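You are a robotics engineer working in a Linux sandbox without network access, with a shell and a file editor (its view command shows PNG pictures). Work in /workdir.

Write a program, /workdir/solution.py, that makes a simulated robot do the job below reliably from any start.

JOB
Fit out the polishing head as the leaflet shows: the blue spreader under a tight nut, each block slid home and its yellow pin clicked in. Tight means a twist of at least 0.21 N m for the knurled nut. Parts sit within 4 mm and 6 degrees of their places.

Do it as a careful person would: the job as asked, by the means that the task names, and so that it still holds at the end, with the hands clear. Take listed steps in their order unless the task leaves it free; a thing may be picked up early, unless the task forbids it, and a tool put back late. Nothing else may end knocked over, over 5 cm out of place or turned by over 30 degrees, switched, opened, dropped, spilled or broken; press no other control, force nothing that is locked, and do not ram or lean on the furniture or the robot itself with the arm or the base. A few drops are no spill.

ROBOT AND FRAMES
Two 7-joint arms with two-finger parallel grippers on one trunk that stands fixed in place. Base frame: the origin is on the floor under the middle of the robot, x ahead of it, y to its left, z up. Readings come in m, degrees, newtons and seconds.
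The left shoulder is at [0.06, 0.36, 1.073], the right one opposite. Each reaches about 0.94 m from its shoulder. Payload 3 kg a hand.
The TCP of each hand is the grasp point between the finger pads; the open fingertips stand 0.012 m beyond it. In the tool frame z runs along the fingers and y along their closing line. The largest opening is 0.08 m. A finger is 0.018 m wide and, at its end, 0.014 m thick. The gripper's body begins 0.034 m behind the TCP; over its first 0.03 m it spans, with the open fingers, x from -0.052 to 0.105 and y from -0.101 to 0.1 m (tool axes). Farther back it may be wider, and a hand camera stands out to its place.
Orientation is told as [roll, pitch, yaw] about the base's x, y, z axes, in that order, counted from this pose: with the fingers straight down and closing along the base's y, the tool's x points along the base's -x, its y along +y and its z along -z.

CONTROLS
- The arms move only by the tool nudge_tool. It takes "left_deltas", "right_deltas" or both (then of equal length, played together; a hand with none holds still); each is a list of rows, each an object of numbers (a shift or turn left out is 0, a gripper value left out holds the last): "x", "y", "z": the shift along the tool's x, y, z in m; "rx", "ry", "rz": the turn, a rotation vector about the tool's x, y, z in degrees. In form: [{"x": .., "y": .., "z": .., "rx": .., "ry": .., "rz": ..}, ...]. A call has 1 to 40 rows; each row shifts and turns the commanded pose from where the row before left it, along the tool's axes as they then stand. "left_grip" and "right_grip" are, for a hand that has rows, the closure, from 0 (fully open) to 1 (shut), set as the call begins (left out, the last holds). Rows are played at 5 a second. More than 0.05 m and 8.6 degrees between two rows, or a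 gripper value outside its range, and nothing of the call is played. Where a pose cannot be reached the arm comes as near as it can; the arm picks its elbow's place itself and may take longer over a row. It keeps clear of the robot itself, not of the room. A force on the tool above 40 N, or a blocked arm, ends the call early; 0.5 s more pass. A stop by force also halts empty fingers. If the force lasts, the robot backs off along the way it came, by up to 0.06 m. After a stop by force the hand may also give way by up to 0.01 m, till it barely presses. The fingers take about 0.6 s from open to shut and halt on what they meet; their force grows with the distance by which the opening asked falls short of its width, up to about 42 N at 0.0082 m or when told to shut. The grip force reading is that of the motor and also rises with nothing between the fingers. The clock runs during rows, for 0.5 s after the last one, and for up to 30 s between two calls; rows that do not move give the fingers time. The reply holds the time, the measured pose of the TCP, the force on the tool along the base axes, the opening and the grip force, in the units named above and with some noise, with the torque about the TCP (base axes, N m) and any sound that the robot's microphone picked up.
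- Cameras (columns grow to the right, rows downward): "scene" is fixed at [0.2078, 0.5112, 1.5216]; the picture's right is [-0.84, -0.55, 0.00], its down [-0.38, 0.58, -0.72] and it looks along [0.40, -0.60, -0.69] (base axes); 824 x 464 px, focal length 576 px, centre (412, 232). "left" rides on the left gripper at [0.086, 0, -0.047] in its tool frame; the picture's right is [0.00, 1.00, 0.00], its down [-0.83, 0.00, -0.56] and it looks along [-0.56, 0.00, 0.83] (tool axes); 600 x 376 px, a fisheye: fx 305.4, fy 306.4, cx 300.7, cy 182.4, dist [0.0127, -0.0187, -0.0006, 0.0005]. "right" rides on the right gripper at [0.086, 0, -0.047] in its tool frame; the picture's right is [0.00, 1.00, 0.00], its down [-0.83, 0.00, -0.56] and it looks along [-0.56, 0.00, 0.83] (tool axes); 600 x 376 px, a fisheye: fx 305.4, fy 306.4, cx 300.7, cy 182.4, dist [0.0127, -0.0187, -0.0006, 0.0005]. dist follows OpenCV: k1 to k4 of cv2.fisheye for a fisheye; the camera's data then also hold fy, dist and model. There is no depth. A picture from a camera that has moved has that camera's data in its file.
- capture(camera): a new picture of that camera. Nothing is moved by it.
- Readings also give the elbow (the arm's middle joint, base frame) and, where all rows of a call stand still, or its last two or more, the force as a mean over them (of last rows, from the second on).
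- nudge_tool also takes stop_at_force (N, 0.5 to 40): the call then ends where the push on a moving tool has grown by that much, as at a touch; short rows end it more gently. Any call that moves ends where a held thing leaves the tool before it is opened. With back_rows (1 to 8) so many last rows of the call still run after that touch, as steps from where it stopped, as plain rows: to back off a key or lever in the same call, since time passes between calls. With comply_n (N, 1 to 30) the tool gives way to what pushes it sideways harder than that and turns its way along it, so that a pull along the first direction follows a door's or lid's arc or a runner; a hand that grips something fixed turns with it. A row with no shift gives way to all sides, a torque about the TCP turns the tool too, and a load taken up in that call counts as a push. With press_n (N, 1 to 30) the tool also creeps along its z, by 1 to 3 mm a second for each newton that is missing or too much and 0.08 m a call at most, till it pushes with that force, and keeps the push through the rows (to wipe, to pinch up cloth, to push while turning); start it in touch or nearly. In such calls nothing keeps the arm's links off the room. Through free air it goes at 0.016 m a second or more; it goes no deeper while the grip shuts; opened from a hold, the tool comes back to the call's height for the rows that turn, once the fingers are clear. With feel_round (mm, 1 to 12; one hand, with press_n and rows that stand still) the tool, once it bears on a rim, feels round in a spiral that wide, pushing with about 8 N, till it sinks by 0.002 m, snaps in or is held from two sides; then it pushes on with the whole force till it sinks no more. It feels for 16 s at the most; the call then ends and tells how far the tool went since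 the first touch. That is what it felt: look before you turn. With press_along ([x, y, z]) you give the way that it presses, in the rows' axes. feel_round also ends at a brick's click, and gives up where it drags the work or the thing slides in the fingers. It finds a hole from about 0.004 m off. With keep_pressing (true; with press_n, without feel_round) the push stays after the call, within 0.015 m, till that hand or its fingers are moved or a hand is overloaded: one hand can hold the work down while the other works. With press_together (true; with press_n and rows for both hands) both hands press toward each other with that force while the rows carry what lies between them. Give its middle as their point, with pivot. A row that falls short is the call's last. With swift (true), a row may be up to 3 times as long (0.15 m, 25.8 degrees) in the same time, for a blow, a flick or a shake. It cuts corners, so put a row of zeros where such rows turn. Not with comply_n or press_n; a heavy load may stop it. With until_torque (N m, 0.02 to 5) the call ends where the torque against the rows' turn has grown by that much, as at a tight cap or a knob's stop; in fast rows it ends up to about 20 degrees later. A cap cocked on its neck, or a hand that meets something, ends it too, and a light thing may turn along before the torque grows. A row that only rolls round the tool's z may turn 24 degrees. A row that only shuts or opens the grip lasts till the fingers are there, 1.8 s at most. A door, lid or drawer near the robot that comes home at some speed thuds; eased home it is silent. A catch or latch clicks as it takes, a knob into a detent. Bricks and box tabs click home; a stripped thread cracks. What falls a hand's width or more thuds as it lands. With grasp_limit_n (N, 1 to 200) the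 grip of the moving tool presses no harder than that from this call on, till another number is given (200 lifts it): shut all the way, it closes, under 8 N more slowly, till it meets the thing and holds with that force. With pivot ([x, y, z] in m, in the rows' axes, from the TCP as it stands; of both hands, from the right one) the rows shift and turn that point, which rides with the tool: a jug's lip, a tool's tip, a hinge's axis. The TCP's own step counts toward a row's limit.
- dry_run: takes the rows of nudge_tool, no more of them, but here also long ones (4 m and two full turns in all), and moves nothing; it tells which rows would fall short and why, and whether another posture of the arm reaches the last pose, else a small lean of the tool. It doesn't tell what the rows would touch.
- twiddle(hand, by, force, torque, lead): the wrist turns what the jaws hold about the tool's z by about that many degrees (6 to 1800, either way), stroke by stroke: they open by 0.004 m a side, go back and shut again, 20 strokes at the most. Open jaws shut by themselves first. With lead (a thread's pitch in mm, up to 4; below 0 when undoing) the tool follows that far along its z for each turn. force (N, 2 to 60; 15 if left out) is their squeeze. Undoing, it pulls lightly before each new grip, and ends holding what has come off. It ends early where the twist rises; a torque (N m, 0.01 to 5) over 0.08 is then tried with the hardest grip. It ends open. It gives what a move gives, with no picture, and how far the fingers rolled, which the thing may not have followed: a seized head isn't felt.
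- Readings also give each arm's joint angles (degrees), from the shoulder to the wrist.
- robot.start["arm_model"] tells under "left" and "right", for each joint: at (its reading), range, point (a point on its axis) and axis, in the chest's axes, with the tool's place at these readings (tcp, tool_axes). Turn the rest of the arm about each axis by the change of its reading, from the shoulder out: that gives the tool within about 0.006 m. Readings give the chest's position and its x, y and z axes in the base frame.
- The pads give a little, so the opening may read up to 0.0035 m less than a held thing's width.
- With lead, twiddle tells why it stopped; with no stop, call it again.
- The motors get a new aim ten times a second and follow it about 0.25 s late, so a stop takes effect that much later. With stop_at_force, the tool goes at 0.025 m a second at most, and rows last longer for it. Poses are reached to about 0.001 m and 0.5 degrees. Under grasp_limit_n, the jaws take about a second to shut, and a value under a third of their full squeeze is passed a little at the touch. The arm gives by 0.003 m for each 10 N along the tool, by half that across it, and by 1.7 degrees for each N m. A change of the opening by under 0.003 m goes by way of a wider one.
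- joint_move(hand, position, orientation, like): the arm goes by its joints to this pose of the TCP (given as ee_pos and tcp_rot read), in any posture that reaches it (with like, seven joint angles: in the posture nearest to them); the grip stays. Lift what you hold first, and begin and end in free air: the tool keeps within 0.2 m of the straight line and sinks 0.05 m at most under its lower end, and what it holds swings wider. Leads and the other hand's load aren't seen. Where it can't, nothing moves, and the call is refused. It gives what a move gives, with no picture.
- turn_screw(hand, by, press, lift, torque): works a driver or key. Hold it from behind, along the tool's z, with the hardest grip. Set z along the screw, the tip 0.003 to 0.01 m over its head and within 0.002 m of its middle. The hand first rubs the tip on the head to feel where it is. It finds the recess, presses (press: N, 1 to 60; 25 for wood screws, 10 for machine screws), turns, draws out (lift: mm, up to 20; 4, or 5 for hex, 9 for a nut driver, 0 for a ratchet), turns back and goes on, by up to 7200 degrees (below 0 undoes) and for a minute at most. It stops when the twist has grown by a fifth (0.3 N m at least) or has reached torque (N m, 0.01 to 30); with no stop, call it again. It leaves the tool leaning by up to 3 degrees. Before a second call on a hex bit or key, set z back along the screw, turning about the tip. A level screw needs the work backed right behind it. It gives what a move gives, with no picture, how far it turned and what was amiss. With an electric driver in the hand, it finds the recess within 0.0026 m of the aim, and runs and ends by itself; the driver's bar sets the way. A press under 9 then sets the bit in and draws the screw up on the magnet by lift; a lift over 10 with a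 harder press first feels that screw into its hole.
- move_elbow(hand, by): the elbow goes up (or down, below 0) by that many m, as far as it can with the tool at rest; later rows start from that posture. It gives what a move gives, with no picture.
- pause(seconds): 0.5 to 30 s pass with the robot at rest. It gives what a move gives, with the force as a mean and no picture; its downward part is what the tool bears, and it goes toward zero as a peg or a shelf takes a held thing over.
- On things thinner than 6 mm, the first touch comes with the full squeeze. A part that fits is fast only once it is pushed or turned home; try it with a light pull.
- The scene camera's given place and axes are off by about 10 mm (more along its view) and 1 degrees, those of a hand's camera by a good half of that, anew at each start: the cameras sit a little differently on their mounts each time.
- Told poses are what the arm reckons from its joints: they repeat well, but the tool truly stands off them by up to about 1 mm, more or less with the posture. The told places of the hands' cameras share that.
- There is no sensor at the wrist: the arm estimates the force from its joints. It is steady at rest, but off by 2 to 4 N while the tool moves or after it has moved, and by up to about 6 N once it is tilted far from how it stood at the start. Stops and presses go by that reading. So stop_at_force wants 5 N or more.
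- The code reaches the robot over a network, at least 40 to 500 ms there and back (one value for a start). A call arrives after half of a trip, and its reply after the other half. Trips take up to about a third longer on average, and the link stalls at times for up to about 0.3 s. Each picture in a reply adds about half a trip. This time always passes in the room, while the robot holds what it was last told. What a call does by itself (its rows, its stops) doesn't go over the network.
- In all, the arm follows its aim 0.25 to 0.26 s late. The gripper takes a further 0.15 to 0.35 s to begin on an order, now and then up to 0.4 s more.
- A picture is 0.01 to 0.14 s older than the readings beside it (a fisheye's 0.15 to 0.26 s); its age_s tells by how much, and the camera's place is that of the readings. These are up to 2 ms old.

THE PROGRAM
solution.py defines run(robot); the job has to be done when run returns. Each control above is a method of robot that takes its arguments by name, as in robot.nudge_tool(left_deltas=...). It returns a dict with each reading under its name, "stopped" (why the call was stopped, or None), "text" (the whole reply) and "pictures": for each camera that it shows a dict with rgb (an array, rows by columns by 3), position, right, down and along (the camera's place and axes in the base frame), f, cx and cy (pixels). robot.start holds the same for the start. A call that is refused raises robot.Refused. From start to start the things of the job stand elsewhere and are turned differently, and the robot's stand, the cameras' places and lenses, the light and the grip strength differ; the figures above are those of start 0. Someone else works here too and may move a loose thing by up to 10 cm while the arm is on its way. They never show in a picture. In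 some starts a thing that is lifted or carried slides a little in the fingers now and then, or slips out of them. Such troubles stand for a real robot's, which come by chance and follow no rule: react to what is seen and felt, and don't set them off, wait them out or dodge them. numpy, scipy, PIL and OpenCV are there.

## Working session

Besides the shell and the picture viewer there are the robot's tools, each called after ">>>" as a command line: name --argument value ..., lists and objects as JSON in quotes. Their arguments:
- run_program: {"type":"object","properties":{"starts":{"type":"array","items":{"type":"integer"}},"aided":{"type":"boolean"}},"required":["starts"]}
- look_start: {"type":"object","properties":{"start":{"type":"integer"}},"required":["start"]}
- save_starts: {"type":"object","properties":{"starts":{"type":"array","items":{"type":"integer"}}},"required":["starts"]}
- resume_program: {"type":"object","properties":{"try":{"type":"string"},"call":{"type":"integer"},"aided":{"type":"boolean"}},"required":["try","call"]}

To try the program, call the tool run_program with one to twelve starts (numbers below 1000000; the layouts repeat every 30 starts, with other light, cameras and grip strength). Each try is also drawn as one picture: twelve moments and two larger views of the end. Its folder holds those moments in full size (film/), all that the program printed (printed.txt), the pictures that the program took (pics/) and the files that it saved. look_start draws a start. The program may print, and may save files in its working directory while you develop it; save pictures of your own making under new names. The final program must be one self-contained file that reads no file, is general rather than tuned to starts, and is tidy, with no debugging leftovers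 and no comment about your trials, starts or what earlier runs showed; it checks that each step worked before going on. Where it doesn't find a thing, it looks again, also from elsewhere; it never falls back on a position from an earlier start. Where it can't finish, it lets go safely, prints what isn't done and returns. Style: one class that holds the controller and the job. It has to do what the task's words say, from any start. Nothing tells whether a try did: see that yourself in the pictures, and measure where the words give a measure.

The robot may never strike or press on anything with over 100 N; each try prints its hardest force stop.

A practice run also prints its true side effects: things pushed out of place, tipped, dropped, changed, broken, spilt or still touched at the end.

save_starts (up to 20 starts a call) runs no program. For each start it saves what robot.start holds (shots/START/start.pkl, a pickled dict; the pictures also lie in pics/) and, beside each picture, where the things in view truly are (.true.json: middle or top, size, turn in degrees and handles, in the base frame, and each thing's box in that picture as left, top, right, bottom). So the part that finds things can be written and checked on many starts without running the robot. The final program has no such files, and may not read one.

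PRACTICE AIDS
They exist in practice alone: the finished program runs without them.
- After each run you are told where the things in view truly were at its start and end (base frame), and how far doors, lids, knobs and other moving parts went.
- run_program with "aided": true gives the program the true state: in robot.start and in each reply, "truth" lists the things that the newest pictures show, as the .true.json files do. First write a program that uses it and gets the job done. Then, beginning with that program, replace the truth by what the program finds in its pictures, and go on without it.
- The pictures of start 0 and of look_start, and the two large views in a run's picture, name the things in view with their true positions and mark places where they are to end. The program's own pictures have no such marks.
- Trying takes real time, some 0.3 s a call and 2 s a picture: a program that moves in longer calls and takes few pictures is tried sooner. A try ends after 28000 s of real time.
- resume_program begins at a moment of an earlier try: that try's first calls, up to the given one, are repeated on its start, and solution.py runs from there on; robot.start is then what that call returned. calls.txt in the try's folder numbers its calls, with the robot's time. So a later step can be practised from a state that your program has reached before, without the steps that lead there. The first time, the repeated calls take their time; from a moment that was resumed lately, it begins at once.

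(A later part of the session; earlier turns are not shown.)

```bash
cd /workdir; for d in runs/008*; do grep -v pic# $d/trace.txt | cut -c1-260; done
```

```text
  [1] nudge l {deltas: 15} t3.7 [0.3597, 0.6203, 1.0524] [-0.2, -0.1, 41.0] F[-0.3, -1.8, 1.2] w0.08 q[-23, -26, -17, 147, -9, 58, 7] e[-0.02, 0.35, 1.39]  
  [2] nudge r {deltas: 9} t6.1 [0.5002, -0.1496, 1.0399] [0.0, 14.9, 0.2] F[1.2, -1.8, 0.2] w0.08 q[15, 0, 9, 122, 6, 73, 21] e[0.13, -0.33, 1.39]  
coarse [ 0.784 -0.024  0.764] 42.0
  [4] nudge r {deltas: 9} t8.6 [0.6962, -0.0661, 0.9467] [0.1, 15.1, 24.7] F[0.2, -1.3, -1.2] w0.08 q[19, 46, 10, 66, -6, 83, 3] e[0.32, -0.26, 1.24]  
  [6] nudge r {deltas: 15} t12.3 [0.7525, -0.0325, 0.8749] [0.0, 0.2, -45.1] F[-0.8, -0.6, 0.5] w0.08 q[27, 53, -3, 66, 3, 61, 69] e[0.33, -0.23, 1.2]  
  [8] nudge r {deltas: 16} t16.2 [0.7554, -0.0444, 0.8502] [-0.3, 0.2, 34.8] F[1.1, -1.2, -0.9] w0.08 q[18, 55, 10, 67, -10, 59, -6] e[0.35, -0.25, 1.19]  
  [10] nudge r {deltas: 15} t20.0 [0.7438, -0.0351, 0.8816] [-0.1, 10.1, 115.0] F[0.6, -0.9, 0.1] w0.08 q[16, 52, 18, 69, -27, 64, -75] e[0.34, -0.25, 1.2]  
  [12] nudge r {deltas: 16} t24.0 [0.7439, -0.0431, 0.8675] [-0.1, 32.0, -160.1] F[-1.6, -0.3, 0.9] w0.08 q[2, 46, 23, 96, -58, 15, -133] e[0.34, -0.32, 1.24]  
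right calibrated 5 20 20 [ 7.947e-01 -2.470e-02  7.635e-01  4.516e+01] [ -3.7   2.3 -13.1] [-0.11  0.43 -0.56] 0.12
  [14] nudge r {deltas: 33} t31.4 [0.6642, -0.067, 0.9806] [0.2, 22.1, 0.0] F[0.5, -1.7, -0.8] w0.08 q[20, 41, 4, 69, 6, 90, 23] e[0.31, -0.26, 1.26]  
  [16] nudge r {deltas: 33} t38.7 [0.7376, 0.0847, 0.9338] [0.1, 32.0, -169.8] F[0.0, -0.7, -0.2] w0.08 q[18, 47, 21, 80, -51, 33, -123] e[0.32, -0.24, 1.23]  
  [18] nudge r {deltas: 33} t45.9 [0.3886, -0.3588, 1.0523] [-0.1, 0.0, -0.2] F[2.1, -0.7, 1.2] w0.08 q[-5, -39, 5, 158, 3, 62, -2] e[-0.08, -0.34, 1.37]  
  [19] nudge l {deltas: 21} t50.7 [0.6821, 0.0343, 0.945] [-0.1, 15.2, -27.7] F[0.9, 0.1, 0.7] w0.08 q[20, 46, 13, 66, -9, 84, 4] e[0.32, 0.25, 1.23]  
  [21] nudge l {deltas: 15} t54.6 [0.7315, 0.0022, 0.8816] [-0.1, -0.2, 42.5] F[0.3, -0.1, 0.5] w0.08 q[28, 51, 0, 68, 0, 60, 71] e[0.32, 0.22, 1.21]  
  [23] nudge l {deltas: 16} t58.5 [0.7365, 0.0044, 0.854] [-0.2, 0.2, -37.8] F[1.0, -0.4, 1.1] w0.08 q[19, 55, 13, 66, -12, 60, -5] e[0.34, 0.24, 1.19]  
  [25] nudge l {deltas: 15} t62.3 [0.7275, -0.0027, 0.8821] [0.0, 10.3, -117.6] F[0.2, 0.7, -0.4] w0.08 q[18, 54, 20, 67, -29, 65, -74] e[0.34, 0.24, 1.2]  
  [27] nudge l {deltas: 16} t66.3 [0.7436, -0.0028, 0.8675] [0.2, 32.1, 157.7] F[0.3, -1.1, -0.5] w0.08 q[4, 49, 25, 90, -58, 18, -134] e[0.34, 0.3, 1.22]  
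left calibrated 5 20 20 [ 7.94100e-01 -2.45000e-02  7.63500e-01  4.49973e+01] [-4.   4.3  1.6] [-0.26  0.45 -0.08] 0.11
  [29] nudge l {deltas: 33} t73.7 [0.7099, 0.2549, 0.9804] [0.1, 22.1, 0.0] F[0.5, -1.6, 0.8] w0.08 q[7, 40, 2, 71, 2, 91, 8] e[0.32, 0.33, 1.26]  
  [31] nudge l {deltas: 10} t76.3 [0.7563, 0.1467, 0.8656] [0.0, 10.0, -30.3] F[1.8, -0.4, 2.0] w0.08 q[14, 53, 6, 67, -7, 71, -10] e[0.35, 0.28, 1.2]  
  [1] nudge l {deltas: 15} t3.8 [0.3598, 0.6201, 1.0525] [0.0, 0.1, 40.9] F[0.0, -1.7, 0.2] w0.08 q[-20, -27, -20, 147, -10, 59, 8] e[-0.02, 0.36, 1.39]  
  [2] nudge r {deltas: 9} t6.2 [0.4998, -0.1498, 1.04] [0.0, 15.0, -0.1] F[-1.5, -0.7, 0.9] w0.08 q[13, 0, 10, 122, 6, 73, 21] e[0.13, -0.33, 1.39]  
coarse [ 0.445 -0.066  0.764] 48.0
  [4] nudge r {deltas: 9} t9.0 [0.4483, -0.0638, 0.9472] [0.2, 15.0, 37.5] F[-1.8, -0.1, -1.6] w0.08 q[20, 8, 18, 126, -2, 61, 2] e[0.17, -0.29, 1.37]  
  [6] nudge r {deltas: 15} t12.9 [0.4328, -0.0632, 0.8802] [0.0, -0.4, -32.6] F[-0.6, -0.4, -1.2] w0.08 q[25, 8, 13, 142, -4, 30, 74] e[0.16, -0.29, 1.38]  
  [8] nudge r {deltas: 16} t17.1 [0.4485, -0.0708, 0.8556] [0.2, 0.1, 47.3] F[-0.6, 0.4, 1.7] w0.08 q[16, 13, 20, 140, -9, 28, -5] e[0.19, -0.29, 1.36]  
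  [10] nudge r {deltas: 15} t21.0 [0.4371, -0.0649, 0.881] [0.0, 9.9, 127.5] F[-1.5, -0.7, -0.1] w0.08 q[13, 9, 26, 140, -25, 34, -68] e[0.17, -0.3, 1.37]  
  [12] nudge r {deltas: 16} t25.2 [0.423, -0.087, 0.8668] [0.2, 32.2, -147.7] F[-1.1, 0.5, 0.4] w0.08 q[5, 11, 25, 141, -141, 4, -44] e[0.19, -0.32, 1.37]  
right calibrated 5 18 18 [ 0.4446 -0.0755  0.7629 44.786 ] [-7.9 -1.7 -1.2] [-0.2  -0.54  0.92] 0.23
  [14] nudge r {deltas: 33} t32.8 [0.3597, -0.0951, 0.9797] [-0.1, 22.2, -0.1] F[-1.4, -0.4, -2.1] w0.08 q[16, -8, 20, 140, 17, 68, 26] e[0.08, -0.32, 1.4]  
  [16] nudge r {deltas: 33} t40.3 [0.3865, 0.0342, 0.9335] [0.1, 32.1, -169.9] F[-0.5, 0.6, 0.8] w0.08 q[22, 3, 28, 143, -68, 23, -79] e[0.13, -0.29, 1.38]  
  [18] nudge r {deltas: 33} t47.8 [0.3907, -0.36, 1.0524] [0.2, 0.2, 0.0] F[-0.7, -0.2, 0.7] w0.08 q[-8, -39, 8, 157, 6, 62, -5] e[-0.07, -0.33, 1.37]  
  [19] nudge l {deltas: 21} t52.7 [0.4478, -0.0781, 0.9462] [0.2, 15.0, -48.2] F[-0.4, -0.9, 0.4] w0.08 q[30, 24, 21, 104, -8, 69, 6] e[0.22, 0.24, 1.33]  
  [21] nudge l {deltas: 15} t56.6 [0.4365, -0.072, 0.881] [0.0, 0.1, 21.1] F[-0.1, -2.6, 0.8] w0.08 q[39, 20, 10, 122, -5, 38, 74] e[0.2, 0.23, 1.34]  
  [23] nudge l {deltas: 16} t60.7 [0.4474, -0.0826, 0.8544] [0.0, -0.1, -58.5] F[0.7, -1.7, -0.5] w0.08 q[28, 27, 21, 119, -16, 37, 1] e[0.23, 0.24, 1.32]  
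  [25] nudge l {deltas: 15} t64.7 [0.4365, -0.0846, 0.8816] [0.1, 10.2, -138.5] F[1.5, -1.2, -1.0] w0.08 q[22, 25, 31, 118, -33, 45, -63] e[0.23, 0.25, 1.33]  
  [27] nudge l {deltas: 16} t68.9 [0.4053, -0.0398, 0.8689] [0.3, 31.7, 136.7] F[1.1, -1.9, 1.2] w0.08 q[16, 19, 24, 132, -114, 4, -74] e[0.22, 0.28, 1.35]  
left calibrated 5 17 17 [ 0.445  -0.077   0.7634 45.058 ] [-6.5  5.1  2.2] [-0.21  0.55 -0.79] 0.08
  [29] nudge l {deltas: 33} t76.5 [0.36, 0.2055, 0.9795] [0.0, 22.1, 0.1] F[0.4, -3.4, -0.8] w0.08 q[8, -18, 14, 149, 13, 69, 15] e[0.04, 0.34, 1.4]  
  [31] nudge l {deltas: 10} t79.4 [0.4164, 0.0931, 0.8649] [0.0, 9.7, -30.2] F[-0.5, -1.0, 1.4] w0.08 q[14, 9, 22, 141, -4, 40, 9] e[0.17, 0.3, 1.37]  
```

```bash
cd /workdir; cat dev/core.py
```

```text
"""Fits out the polishing head: spreader, knurled nut, four abrasive blocks, four locking pins.

Lengths are in metres and angles in degrees. A pose of a hand is (TCP, yaw, lean): the tool is
turned by yaw about the vertical and leans about its closing line, the fingers towards the camera.
"""
from types import SimpleNamespace as Record

import cv2
import numpy as np
from scipy.optimize import least_squares
from scipy.spatial.transform import Rotation

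UP = np.array([0.0, 0.0, 1.0])
HANDS = ("right", "left")
SIDE = {"right": 1.0, "left": -1.0}

# The bench and the head. Heights on the head count from the top of its disc.
BENCH_Z = 0.72
DISC_HEIGHT, DISC_RADIUS = 0.044, 0.105
HOLE_ORBIT, HOLE_RADIUS = 0.094, 0.0042
RAIL_INNER, RAIL_OUTER, RAIL_START, RAIL_END, RAIL_TOP = 0.0185, 0.0285, 0.030, 0.066, 0.009
CARRY_HEIGHT = 0.15


def heading(angle):
    """The level unit vector at an angle from the base's x."""
    a = np.radians(angle)
    return np.stack([np.cos(a), np.sin(a), np.zeros_like(a)], -1)


def bearing(vector):
    return float(np.degrees(np.arctan2(vector[1], vector[0])))


def wrap(angle, period=360.0):
    return (angle + period / 2) % period - period / 2


def turned(yaw=0.0, pitch=0.0, roll=0.0):
    return Rotation.from_euler("xyz", [roll, pitch, yaw], degrees=True).as_matrix()


def tool_axes(yaw, lean, roll=0.0):
    return turned(yaw, lean, roll) @ np.diag([-1.0, 1.0, -1.0])


def project(view, points):
    """The pixels of points in the base frame."""
    q = (np.asarray(points, float) - view.origin) @ view.axes
    r = np.hypot(q[..., 0], q[..., 1]) + 1e-12
    if view.dist is None:
        radius = r / np.maximum(q[..., 2], 1e-6)
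    else:
        theta = np.arctan2(r, q[..., 2])
        radius = theta * np.polyval([*view.dist[::-1], 1.0], theta * theta)
    return view.centre + view.focal * q[..., :2] * (radius / r)[..., None]


def cast(view, pixels, z):
    """Where the rays through pixels meet the level z."""
    q = (np.asarray(pixels, float) - view.centre) / view.focal
    radius = np.hypot(q[..., 0], q[..., 1]) + 1e-12
    theta = np.arctan(radius)
    if view.dist is not None:
        for _ in range(8):
            theta = radius / np.polyval([*view.dist[::-1], 1.0], theta * theta)
    ray = np.concatenate([q * (np.sin(theta) / radius)[..., None], np.cos(theta)[..., None]], -1) @ view.axes.T
    return view.origin + ray * (z - view.origin[2]) / np.minimum(ray[..., 2:], -1e-6)


def sample(image, pixels):
    """The image's values at an array (rows by columns by 2) of pixels."""
    pixels = pixels.astype(np.float32)
    return cv2.remap(image, pixels[..., 0], pixels[..., 1], cv2.INTER_LINEAR, borderMode=cv2.BORDER_REPLICATE)


def in_frame(view, pixels, border=2):
    rows, columns = view.rgb.shape[:2]
    u, v = pixels[..., 0], pixels[..., 1]
    return (u >= border) & (u <= columns - 1 - border) & (v >= border) & (v <= rows - 1 - border)


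def remounted(view, mount):
    """The view with its camera shifted and turned on its mount."""
    return Record(**{**vars(view), "origin": view.told_origin + view.told_axes @ mount[:3],
                     "axes": view.told_axes @ Rotation.from_rotvec(mount[3:]).as_matrix()})


def make_view(camera, picture, mount):
    u, _, vt = np.linalg.svd(np.array([picture["right"], picture["down"], picture["along"]], float).T)
    view = Record(camera=camera, rgb=np.asarray(picture["rgb"]), told_axes=u @ vt,
                  told_origin=np.array(picture["position"], float),
                  centre=np.array([picture["cx"], picture["cy"]], float),
                  focal=np.array([picture["f"], picture.get("fy", picture["f"])], float),
                  dist=np.array(picture["dist"], float) if picture.get("model") == "fisheye" else None)
    view.grey = view.rgb.astype(np.float32).mean(2)
    return remounted(view, mount)


def level_grid(xs, ys, z):
    return np.stack(np.broadcast_arrays(xs[:, None], ys[None, :], z), -1)


def match_head(view, xs, ys, z, yaws):
    """How well the pattern of the eight rails fits at each yaw and each place of a level grid."""
    cell = xs[1] - xs[0]
    half = int(0.072 / cell)
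    pixels = project(view, level_grid(xs, ys, z))
    seen = in_frame(view, pixels).astype(np.uint8)
    red = sample(np.log(view.rgb[..., 0].astype(np.float32) + 8), pixels)
    red = np.minimum(red - cv2.GaussianBlur(red, (0, 0), 0.015 / cell), 0.3) * seen
    ticks = np.arange(-half, half + 1) * cell
    whole = cv2.erode(seen, np.ones((half, half), np.uint8))
    scores = []
    for yaw in yaws:
        local = np.abs(level_grid(ticks, ticks, 0.0) @ turned(yaw))[..., :2]
        far, near = local.max(-1), local.min(-1)
        rails = (far > RAIL_START) & (far < RAIL_END) & (near > RAIL_INNER) & (near < RAIL_OUTER)
        pattern = -cv2.GaussianBlur(rails.astype(np.float32), (0, 0), 0.003 / cell)
        scores.append(np.pad(cv2.matchTemplate(red, pattern, cv2.TM_CCOEFF_NORMED), half) * whole)
    return np.array(scores)


def find_hole(view, guess, radius, reach):
    """The middle of a dark round hole in a level face within reach of a guess, or None."""
    cell = 0.0004
    ticks = np.arange(-int((reach + 2 * radius) / cell), int((reach + 2 * radius) / cell) + 1) * cell
    patch = np.log(8 + sample(view.grey, project(view, level_grid(guess[0] + ticks, guess[1] + ticks, guess[2]))))
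    span = int(1.5 * radius / cell)
    offsets = np.arange(-span, span + 1) * cell
    r = np.hypot(offsets[:, None], offsets[None, :])
    inside, ring = (r < 0.85 * radius), (r > 1.15 * radius) & (r < 1.5 * radius)
    response = cv2.filter2D(patch, -1, (ring / ring.sum() - inside / inside.sum()).astype(np.float32))
    response[np.hypot(ticks[:, None], ticks[None, :]) > reach] = -np.inf
    i, j = np.unravel_index(np.argmax(response), response.shape)
    middle = np.array([guess[0] + ticks[i], guess[1] + ticks[j], guess[2]])
    spokes = heading(np.arange(0.0, 360.0, 10.0))
    steps = np.linspace(0.5 * radius, 1.5 * radius, 41)
    for _ in range(2):
        pixels = project(view, middle + spokes[:, None] * steps[None, :, None])
        slope = np.gradient(cv2.GaussianBlur(sample(view.grey, pixels), (9, 1), 2), axis=1)
        weight = np.maximum(slope - 0.5 * slope.max(1, keepdims=True), 0) + 1e-12
        edge = (weight * steps).sum(1) / weight.sum(1)
        usable = in_frame(view, pixels[:, -1]) & (slope.max(1) > 0.25 * np.median(slope.max(1)))
        design = np.c_[spokes[:, :2], np.ones(len(spokes))]
        for limit in (0.25, 0.12, 0.12):
            if usable.sum() < 24:
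                return None
            fit = np.linalg.lstsq(design[usable], edge[usable], rcond=None)[0]
            usable &= np.abs(design @ fit - edge) < limit * radius
        middle[:2] += fit[:2]
    clear = response[i, j] > 0.15 and usable.sum() >= 26 and abs(fit[2] / radius - 1) < 0.2
    return middle if clear else None


def hole_places(centre, yaw):
    return centre + HOLE_ORBIT * heading(yaw + 90.0 * np.arange(4))


class Unfinished(Exception):
    """A step cannot be done."""


class HeadFitter:
    """The controller and the job."""

    def __init__(self, robot):
        self.robot = robot
        self.state = robot.start
        self.mount = {camera: np.zeros(6) for camera in (*HANDS, "scene")}
        self.arm = {hand: self.read_arm(hand) for hand in HANDS}
        self.bench = BENCH_Z
        self.head = None
        self.slot_yaw = 0.0

    # ---- arms

    def read_arm(self, hand):
        model = self.robot.start["arm_model"][hand]
        points, axes = np.array(model["point"]), np.array(model["axis"])
        fingers = np.array(model["tool_axes"])[2]
        wrist_to_tcp = np.array(model["tcp"]) - points[5]
        length = wrist_to_tcp @ fingers
        return Record(shoulder=np.array(self.robot.start["chest position"]) + points[1],
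                      upper=np.linalg.norm(points[3] - points[1]), fore=np.linalg.norm(points[5] - points[3]),
                      length=length, offset=np.linalg.norm(wrist_to_tcp - length * fingers),
                      roll_range=model["range"][6])

    def azimuth(self, hand, point):
        return bearing(point - self.arm[hand].shoulder)

    def slack(self, hand, tcp, yaw, lean):
        """How much farther the wrist could stretch at this pose; below zero it is out of reach."""
        arm, axes = self.arm[hand], tool_axes(yaw, lean)
        to_wrist = tcp - arm.length * axes[:, 2] - arm.shoulder
        free_roll = SIDE[hand] * (bearing(to_wrist) - yaw)
        roll = free_roll + wrap(bearing([-to_wrist @ axes[:, 0], SIDE[hand] * to_wrist @ axes[:, 1]]) - free_roll)
        allowed = np.clip(roll, arm.roll_range[0] + 4, arm.roll_range[1] - 4)
        a = np.radians(allowed)
        wrist = to_wrist - arm.offset * (SIDE[hand] * np.sin(a) * axes[:, 1] - np.cos(a) * axes[:, 0])
        distance = np.linalg.norm(wrist)
        if abs(roll - allowed) > 12 or distance < 0.28:
            return -1.0
        return arm.upper + arm.fore - distance

    def pose(self, hand):
        """The measured TCP and tool axes."""
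        roll, pitch, yaw = self.state[hand + "_tcp_rot"]
        return np.array(self.state[hand + "_ee_pos"], float), tool_axes(yaw, pitch, roll)

    def attitude(self, hand):
        """The measured yaw, counted on through full turns of the wrist, and the lean."""
        _, lean, yaw = self.state[hand + "_tcp_rot"]
        expected = self.azimuth(hand, self.pose(hand)[0]) - SIDE[hand] * self.state[hand + "_joint angles"][6]
        return expected + wrap(yaw - expected), lean

    def rows_through(self, hand, poses, step, turn):
        """Rows for nudge_tool that lead from the measured pose through the given ones."""
        here, axes = self.pose(hand)
        last = (here, *self.attitude(hand))
        rows = []
        for pose in poses:
            swing = np.hypot(pose[1] - last[1], pose[2] - last[2])
            count = int(max(1, np.ceil(np.linalg.norm(pose[0] - last[0]) / step), np.ceil(swing / turn)))
            for share in np.arange(1, count + 1) / count:
                there, yaw, lean = (a + share * (b - a) for a, b in zip(last, pose))
                new_axes = tool_axes(yaw, lean)
                values = [*((there - here) @ axes), *Rotation.from_matrix(axes.T @ new_axes).as_rotvec(degrees=True)]
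                rows.append(dict(zip(("x", "y", "z", "rx", "ry", "rz"), map(float, values))))
                here, axes = there, new_axes
            last = pose
        return rows

    def play(self, hand, rows, opening=None, **options):
        """Plays rows; tells whether they ran to their end."""
        if opening is not None:
            options[hand + "_grip"] = float(np.clip(1 - opening / 0.08, 0, 1))
        for first in range(0, len(rows), 40):
            self.state = self.robot.nudge_tool(**{hand + "_deltas": rows[first:first + 40]}, **options)
            if self.state["stopped"]:
                return False
        return True

    def move(self, hand, *poses, step=0.045, turn=7.5, rest=0, **options):
        return self.play(hand, self.rows_through(hand, poses, step, turn) + [{}] * rest, **options)

    def travel(self, hand, tcp, yaw, lean, **options):
        """Goes to a pose over the top of the work, turning the wrist where the arm has room to."""
        here, (yaw0, lean0) = self.pose(hand)[0], self.attitude(hand)
        height = self.bench + CARRY_HEIGHT
        first, last = (np.array([p[0], p[1], max(p[2], height)]) for p in (here, tcp))
        poses = [(first, yaw0, lean0)]
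        shoulder = self.arm[hand].shoulder
        for share in np.linspace(0, 1, 7)[1:-1]:
            point, way = first + share * (last - first), (yaw0 + share * (yaw - yaw0), lean0 + share * (lean - lean0))
            inward = heading(bearing(shoulder - point))
            while self.slack(hand, point, *way) < 0.02 and np.linalg.norm((point - shoulder)[:2]) > 0.6:
                point = point + 0.01 * inward
            poses.append((point, *way))
        poses.append((last, yaw, lean))
        if last[2] > tcp[2]:
            poses.append((tcp, yaw, lean))
        if not self.move(hand, *poses, rest=2, **options):
            raise Unfinished(f"the {hand} arm was stopped on its way: {self.state['stopped']}")

    def park(self, hand):
        """Takes a hand out of the other arm's way."""
        place = self.arm[hand].shoulder + ([0.33, 0.0, -0.02] if hand == "right" else [0.30, 0.26, -0.02])
        if np.linalg.norm(self.pose(hand)[0] - place) > 0.02:
            self.travel(hand, place, self.azimuth(hand, place), 0.0)

    def use(self, hand):
        """Clears the way for a hand."""
        self.park("left" if hand == "right" else "right")

    # ---- seeing

    def look(self, camera):
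        return make_view(camera, self.robot.capture(camera=camera)["pictures"][camera], self.mount[camera])

    def look_at(self, hand, target, yaw, lean, distance):
        """Takes a picture of a point, or from as near to it as the arm reaches."""
        self.use(hand)
        tcp = target - tool_axes(yaw, lean) @ (np.array([0.086, 0.0, -0.047]) + distance * np.array([-0.5, 0.0, 0.866]))
        shoulder = self.arm[hand].shoulder
        way = heading(bearing(shoulder - target)) * np.sign(np.linalg.norm((tcp - shoulder)[:2]) - 0.5)
        for _ in range(40):
            if self.slack(hand, tcp, yaw, lean) < 0.04:
                tcp = tcp + 0.01 * way
        self.travel(hand, tcp, yaw, lean)
        return self.look(hand)

    def find_head(self):
        """Finds the head roughly by the pattern of its rails."""
        xs, ys, yaws = np.arange(0.1, 1.1, 0.003), np.arange(-0.6, 0.6, 0.003), np.arange(0.0, 90.0, 6.0)
        z = self.bench + DISC_HEIGHT + RAIL_TOP / 2
        scores = [match_head(make_view(camera, picture, self.mount[camera]), xs, ys, z, yaws)
                  for camera, picture in self.robot.start["pictures"].items()]
        stands = [("right", 0.50, -0.15, 15.0), ("right", 0.58, -0.20, 0.0), ("right", 0.42, -0.25, 25.0),
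                  ("left", 0.50, 0.15, 15.0), ("left", 0.58, 0.30, 0.0), ("left", 0.42, 0.20, 25.0)]
        for hand, x, y, lean in stands:
            self.use(hand)
            self.travel(hand, np.array([x, y, self.bench + 0.32]), 0.0, lean)
            scores.append(match_head(self.look(hand), xs, ys, z, yaws))
            best = np.max(scores, axis=0)
            k, i, j = np.unravel_index(np.argmax(best), best.shape)
            if best[k, i, j] > 0.6:
                self.head, self.slot_yaw = np.array([xs[i], ys[j], self.bench + DISC_HEIGHT]), yaws[k]
                return
        raise Unfinished("the polishing head was not found")

    def calibrate(self, hand):
        """Measures the head, and how the hand's camera sits on its mount, from the four pin holes."""
        views, fit = [], np.r_[self.head, self.slot_yaw, self.mount[hand]]
        start, spread = fit.copy(), np.array([0.02, 0.02, 0.005, 5.0, *[0.005] * 3, *[0.012] * 3])

        def misfit(x):
            holes = hole_places(x[:3], x[3])
            errors = [project(remounted(view, x[4:]), holes[k]) - pixel for view, k, pixel in marks]
            return np.concatenate([*errors, 0.3 * (x - start) / spread])

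        stands = [(0, 15, 0.26), (-70, 0, 0.19), (10, 0, 0.16), (90, 10, 0.19), (175, 32, 0.19),
                  (130, 20, 0.24), (45, 25, 0.22)]
        for count, (turn, lean, distance) in enumerate(stands, 1):
            yaw = self.azimuth(hand, self.head) + SIDE[hand] * turn
            views.append(self.look_at(hand, fit[:3], yaw, lean, distance))
            for reach in (0.02, 0.004):
                marks = []
                for view in views:
                    view = remounted(view, fit[4:])
                    for k, guess in enumerate(hole_places(fit[:3], fit[3])):
                        hole = find_hole(view, guess, HOLE_RADIUS, reach)
                        if hole is not None:
                            marks.append((view, k, project(view, hole)))
                result = least_squares(misfit, fit, loss="cauchy" if reach < 0.01 else "soft_l1", x_scale=spread)
                fit = result.x
            good = np.sum(np.hypot(*result.fun[:2 * len(marks)].reshape(-1, 2).T) < 1.0)
            if count >= 5 and good >= 13:
                break
        if good < 9:
            raise Unfinished(f"the {hand} camera could not make out the holes of the head")
        self.mount[hand] = fit[4:]
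        print(hand, 'calibrated', count, len(marks), good, fit[:4].round(4), (fit[4:7]*1000).round(1), np.degrees(fit[7:]).round(2), np.abs(result.fun[:2*len(marks)]).mean().round(2))
        return fit[:3], fit[3], [remounted(view, fit[4:]) for view in views]
```

```bash
cd /workdir; cat dev/lib.py dev/harness.py dev/exp1.py dev/sh.py; ls dev runs shots | head -150
```

```text
import numpy as np, cv2, pickle, json
from PIL import Image, ImageDraw
def cam_R(p): 
    R=np.array([p['right'],p['down'],p['along']],float).T
    u,s,vt=np.linalg.svd(R); return u@vt
def project(p,X):
    X=np.asarray(X,float)
    q=(X-np.asarray(p['position']))@cam_R(p)
    if p.get('model')=='fisheye':
        r=np.hypot(q[...,0],q[...,1])+1e-12
        th=np.arctan2(r,q[...,2]); k=p['dist']; t2=th*th
        td=th*(1+t2*(k[0]+t2*(k[1]+t2*(k[2]+t2*k[3]))))
        return np.stack([p['cx']+p['f']*td*q[...,0]/r,p['cy']+p['fy']*td*q[...,1]/r],-1)
    return np.stack([p['cx']+p['f']*q[...,0]/q[...,2],p['cy']+p['f']*q[...,1]/q[...,2]],-1)
def ray(p,uv):
    uv=np.asarray(uv,float)
    if p.get('model')=='fisheye':
        x=(uv[...,0]-p['cx'])/p['f']; y=(uv[...,1]-p['cy'])/p['fy']
        td=np.hypot(x,y)+1e-12; th=td.copy(); k=p['dist']
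        for _ in range(10):
            t2=th*th; th=td/(1+t2*(k[0]+t2*(k[1]+t2*(k[2]+t2*k[3]))))
        q=np.stack([np.sin(th)*x/td,np.sin(th)*y/td,np.cos(th)],-1)
    else:
        q=np.stack([(uv[...,0]-p['cx'])/p['f'],(uv[...,1]-p['cy'])/p['f'],np.ones(uv.shape[:-1])],-1)
        q/=np.linalg.norm(q,axis=-1,keepdims=True)
    return q@cam_R(p).T
def hit(p,uv,z):
    d=ray(p,uv); o=np.asarray(p['position'])
    return o+d*((z-o[2])/d[...,2:3])
def top(p,c,half,z,res=0.001,interp=cv2.INTER_CUBIC):
    n=int(round(2*half/res))
    g=(np.arange(n)-(n-1)/2)*res
    X=np.stack(np.broadcast_arrays(c[0]-g[:,None],c[1]-g[None,:],z),-1)
    uv=project(p,X).astype(np.float32)
    return cv2.remap(p['rgb'],uv[...,0],uv[...,1],interp)
def start(i): return pickle.load(open(f'/workdir/shots/{i}/start.pkl','rb'))
def truth(i):
    T={}
    for c in ['scene','left','right']:
        for t in json.load(open(f'/workdir/shots/{i}/pics/000_{c}.true.json'))['things']:
            T[(t['name'],tuple(t['centre']))]=t
    return list(T.values())
def sheet(ims,cols,path,labels=None):
    h=max(m.shape[0] for m in ims); w=max(m.shape[1] for m in ims)
    rows=(len(ims)+cols-1)//cols
    o=Image.new('RGB',(w*cols,h*rows))
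    for j,m in enumerate(ims):
        m=Image.fromarray(m).convert('RGB')
        if labels is not None: ImageDraw.Draw(m).text((3,3),str(labels[j]),fill='red',font_size=16)
        o.paste(m,((j%cols)*w,(j//cols)*h))
    o.save(path)
from scipy.spatial.transform import Rotation as Rot
def corr(p,c):
    q=dict(p); R=cam_R(p); q['position']=p['position']+R@c[:3]
    R=R@Rot.from_rotvec(c[3:6]).as_matrix()
    q['right'],q['down'],q['along']=R.T
    return q
def plane(p,o,eu,ev,hu,hv,res,grid=0.005,gain=1.0):
    """picture on plane through o; columns along eu, rows along -ev"""
    u=np.arange(hu[0],hu[1]+1e-9,res); v=np.arange(hv[1],hv[0]-1e-9,-res)
    X=np.asarray(o)+u[None,:,None]*np.asarray(eu,float)+v[:,None,None]*np.asarray(ev,float)
    uv=project(p,X).astype(np.float32)
    m=cv2.remap(p['rgb'],uv[...,0],uv[...,1],cv2.INTER_CUBIC)
    m=(255*(m/255.)**(1/gain)).astype(np.uint8)
    if grid:
        o2=m.copy()
        for k in range(int(np.ceil(hu[0]/grid)),int(hu[1]/grid)+1):
            x=int(round((k*grid-hu[0])/res)); cv2.line(o2,(x,0),(x,m.shape[0]),(255,0,0) if k==0 else (0,255,0),1)
            if k%2==0: cv2.putText(m,f'{k*grid*1000:.0f}',(x+2,m.shape[0]-4),0,0.4,(255,255,0),1);cv2.putText(o2,f'{k*grid*1000:.0f}',(x+2,m.shape[0]-4),0,0.4,(255,255,0),1)
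        for k in range(int(np.ceil(hv[0]/grid)),int(hv[1]/grid)+1):
            y=int(round((hv[1]-k*grid)/res)); cv2.line(o2,(0,y),(m.shape[1],y),(255,0,0) if k==0 else (0,255,0),1)
            if k%2==0: cv2.putText(m,f'{k*grid*1000:.0f}',(2,y-2),0,0.4,(255,255,0),1);cv2.putText(o2,f'{k*grid*1000:.0f}',(2,y-2),0,0.4,(255,255,0),1)
        m=cv2.addWeighted(m,0.7,o2,0.3,0)
    return m


# ======================= dev harness =======================
import pickle, traceback, builtins
_LOG = []
def print(*a, **k):
    if not _LOG: _LOG.append(open('trace.txt', 'w', buffering=1))
    builtins.print(*a, file=_LOG[0])
class Logged:
    def __init__(s, robot):
        s._r = robot; s.start = robot.start; s.Refused = robot.Refused; s.log = []; s.n = 0; s.tag = ''; s.quiet = False
    def __getattr__(s, name):
        f = getattr(s._r, name)
        def call(**kw):
            r = f(**kw); s.n += 1
            h = kw.get('hand') or kw.get('camera') or ('left' if 'left_deltas' in kw else 'right')
            if name == 'capture':
                s.log.append(dict(tag=f'c{s.n} {s.tag}', cam=h, pic=r['pictures'][h], truth=r.get('truth'), state={k: v for k, v in r.items() if k not in ('pictures', 'truth', 'text')}))
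                print(f'  [{s.n}] pic#{len(s.log)-1} {h}')
            elif name != 'dry_run':
                o = {k: (len(v) if k.endswith('deltas') else (round(v, 3) if isinstance(v, float) else v)) for k, v in kw.items() if k not in ('hand', 'press_along', 'position', 'orientation', 'like', 'pivot')}
                extra = {k: v for k, v in r.items() if k not in s.start and k != 'truth' and 'mean force' not in k and 'allow a turn' not in k and not k.startswith(('stopped', 'stops so'))}
                print(f"  [{s.n}] {name[:5]} {h[0]} {str(o).replace(chr(39),'').replace('right_','').replace('left_','')} t{r['time']} {r[h+'_ee_pos']} {r[h+'_tcp_rot']} F{r[h+'_contact_force']} w{r[h+'_grip_width']} q{[round(q) for q in r[h+'_joint angles']]} e{[round(q,2) for q in r[h+'_elbow']]}", ('STOP:' + r['stopped'][:110]) if r['stopped'] else '', extra or '')
            return r
        return call
    def save(s, **extra):
        pickle.dump(s.log, open('log.pkl', 'wb')); pickle.dump(extra, open('extra.pkl', 'wb'))
def run(robot):
    R=Logged(robot); f=HeadFitter(R); out={}
    try:
        f.find_head(); print('coarse',f.head,f.slot_yaw)
        for hand in HANDS:
            c,yaw,views=f.calibrate(hand); out[hand]=(c,yaw)
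            if hand=='right': f.head,f.slot_yaw=c,yaw
            R.tag='survey'
            if hand=='right':
                f.look_at(hand,f.head+[-0.10,-0.02,-0.044],0,22,0.34)
                f.look_at(hand,f.head+[0.0,0.12,-0.044],190,32,0.30)
            else:
                f.look_at(hand,f.head+[-0.10,0.28,-0.044],0,22,0.34)
                f.look_at(hand,f.head+[-0.03,0.17,-0.044],-30,10,0.22)
            R.tag=''
        f.look('scene')
    except Exception: print(traceback.format_exc()); builtins.print(traceback.format_exc()[-400:])
    R.save(mount=f.mount,heads=out,start={k:v for k,v in robot.start.items() if k!='pictures'})
import sys,glob
from lib import *
L=pickle.load(open(glob.glob(f'/workdir/runs/{sys.argv[1]}*/log.pkl')[0],'rb'))
ii=eval(sys.argv[2]) if len(sys.argv)>2 else range(len(L))
ii=[i for i in ii if i<len(L)]
sheet([L[i]['pic']['rgb'] for i in ii],3,'/workdir/v/a.png',[f"{i} {L[i]['tag']}" for i in ii])
print(len(L))
dev:
base.py
cal0.pkl
core.py
exp1.py
harness.py
lib.py
p.sh
sh.py
t1.py
t2.py
t3.py
t4.py
t5.py
t6.py
t7.py
t8.py

runs:
003_start15
004_start0
005_start0
006_start0
007_start13
007_start15
008_start13
008_start15

shots:
0
1
10
11
12
13
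14
15
16
17
18
19
2
20
21
22
23
24
25
26
27
28
29
3
30
31
32
33
34
35
36
37
38
39
4
5
6
7
8
9
```

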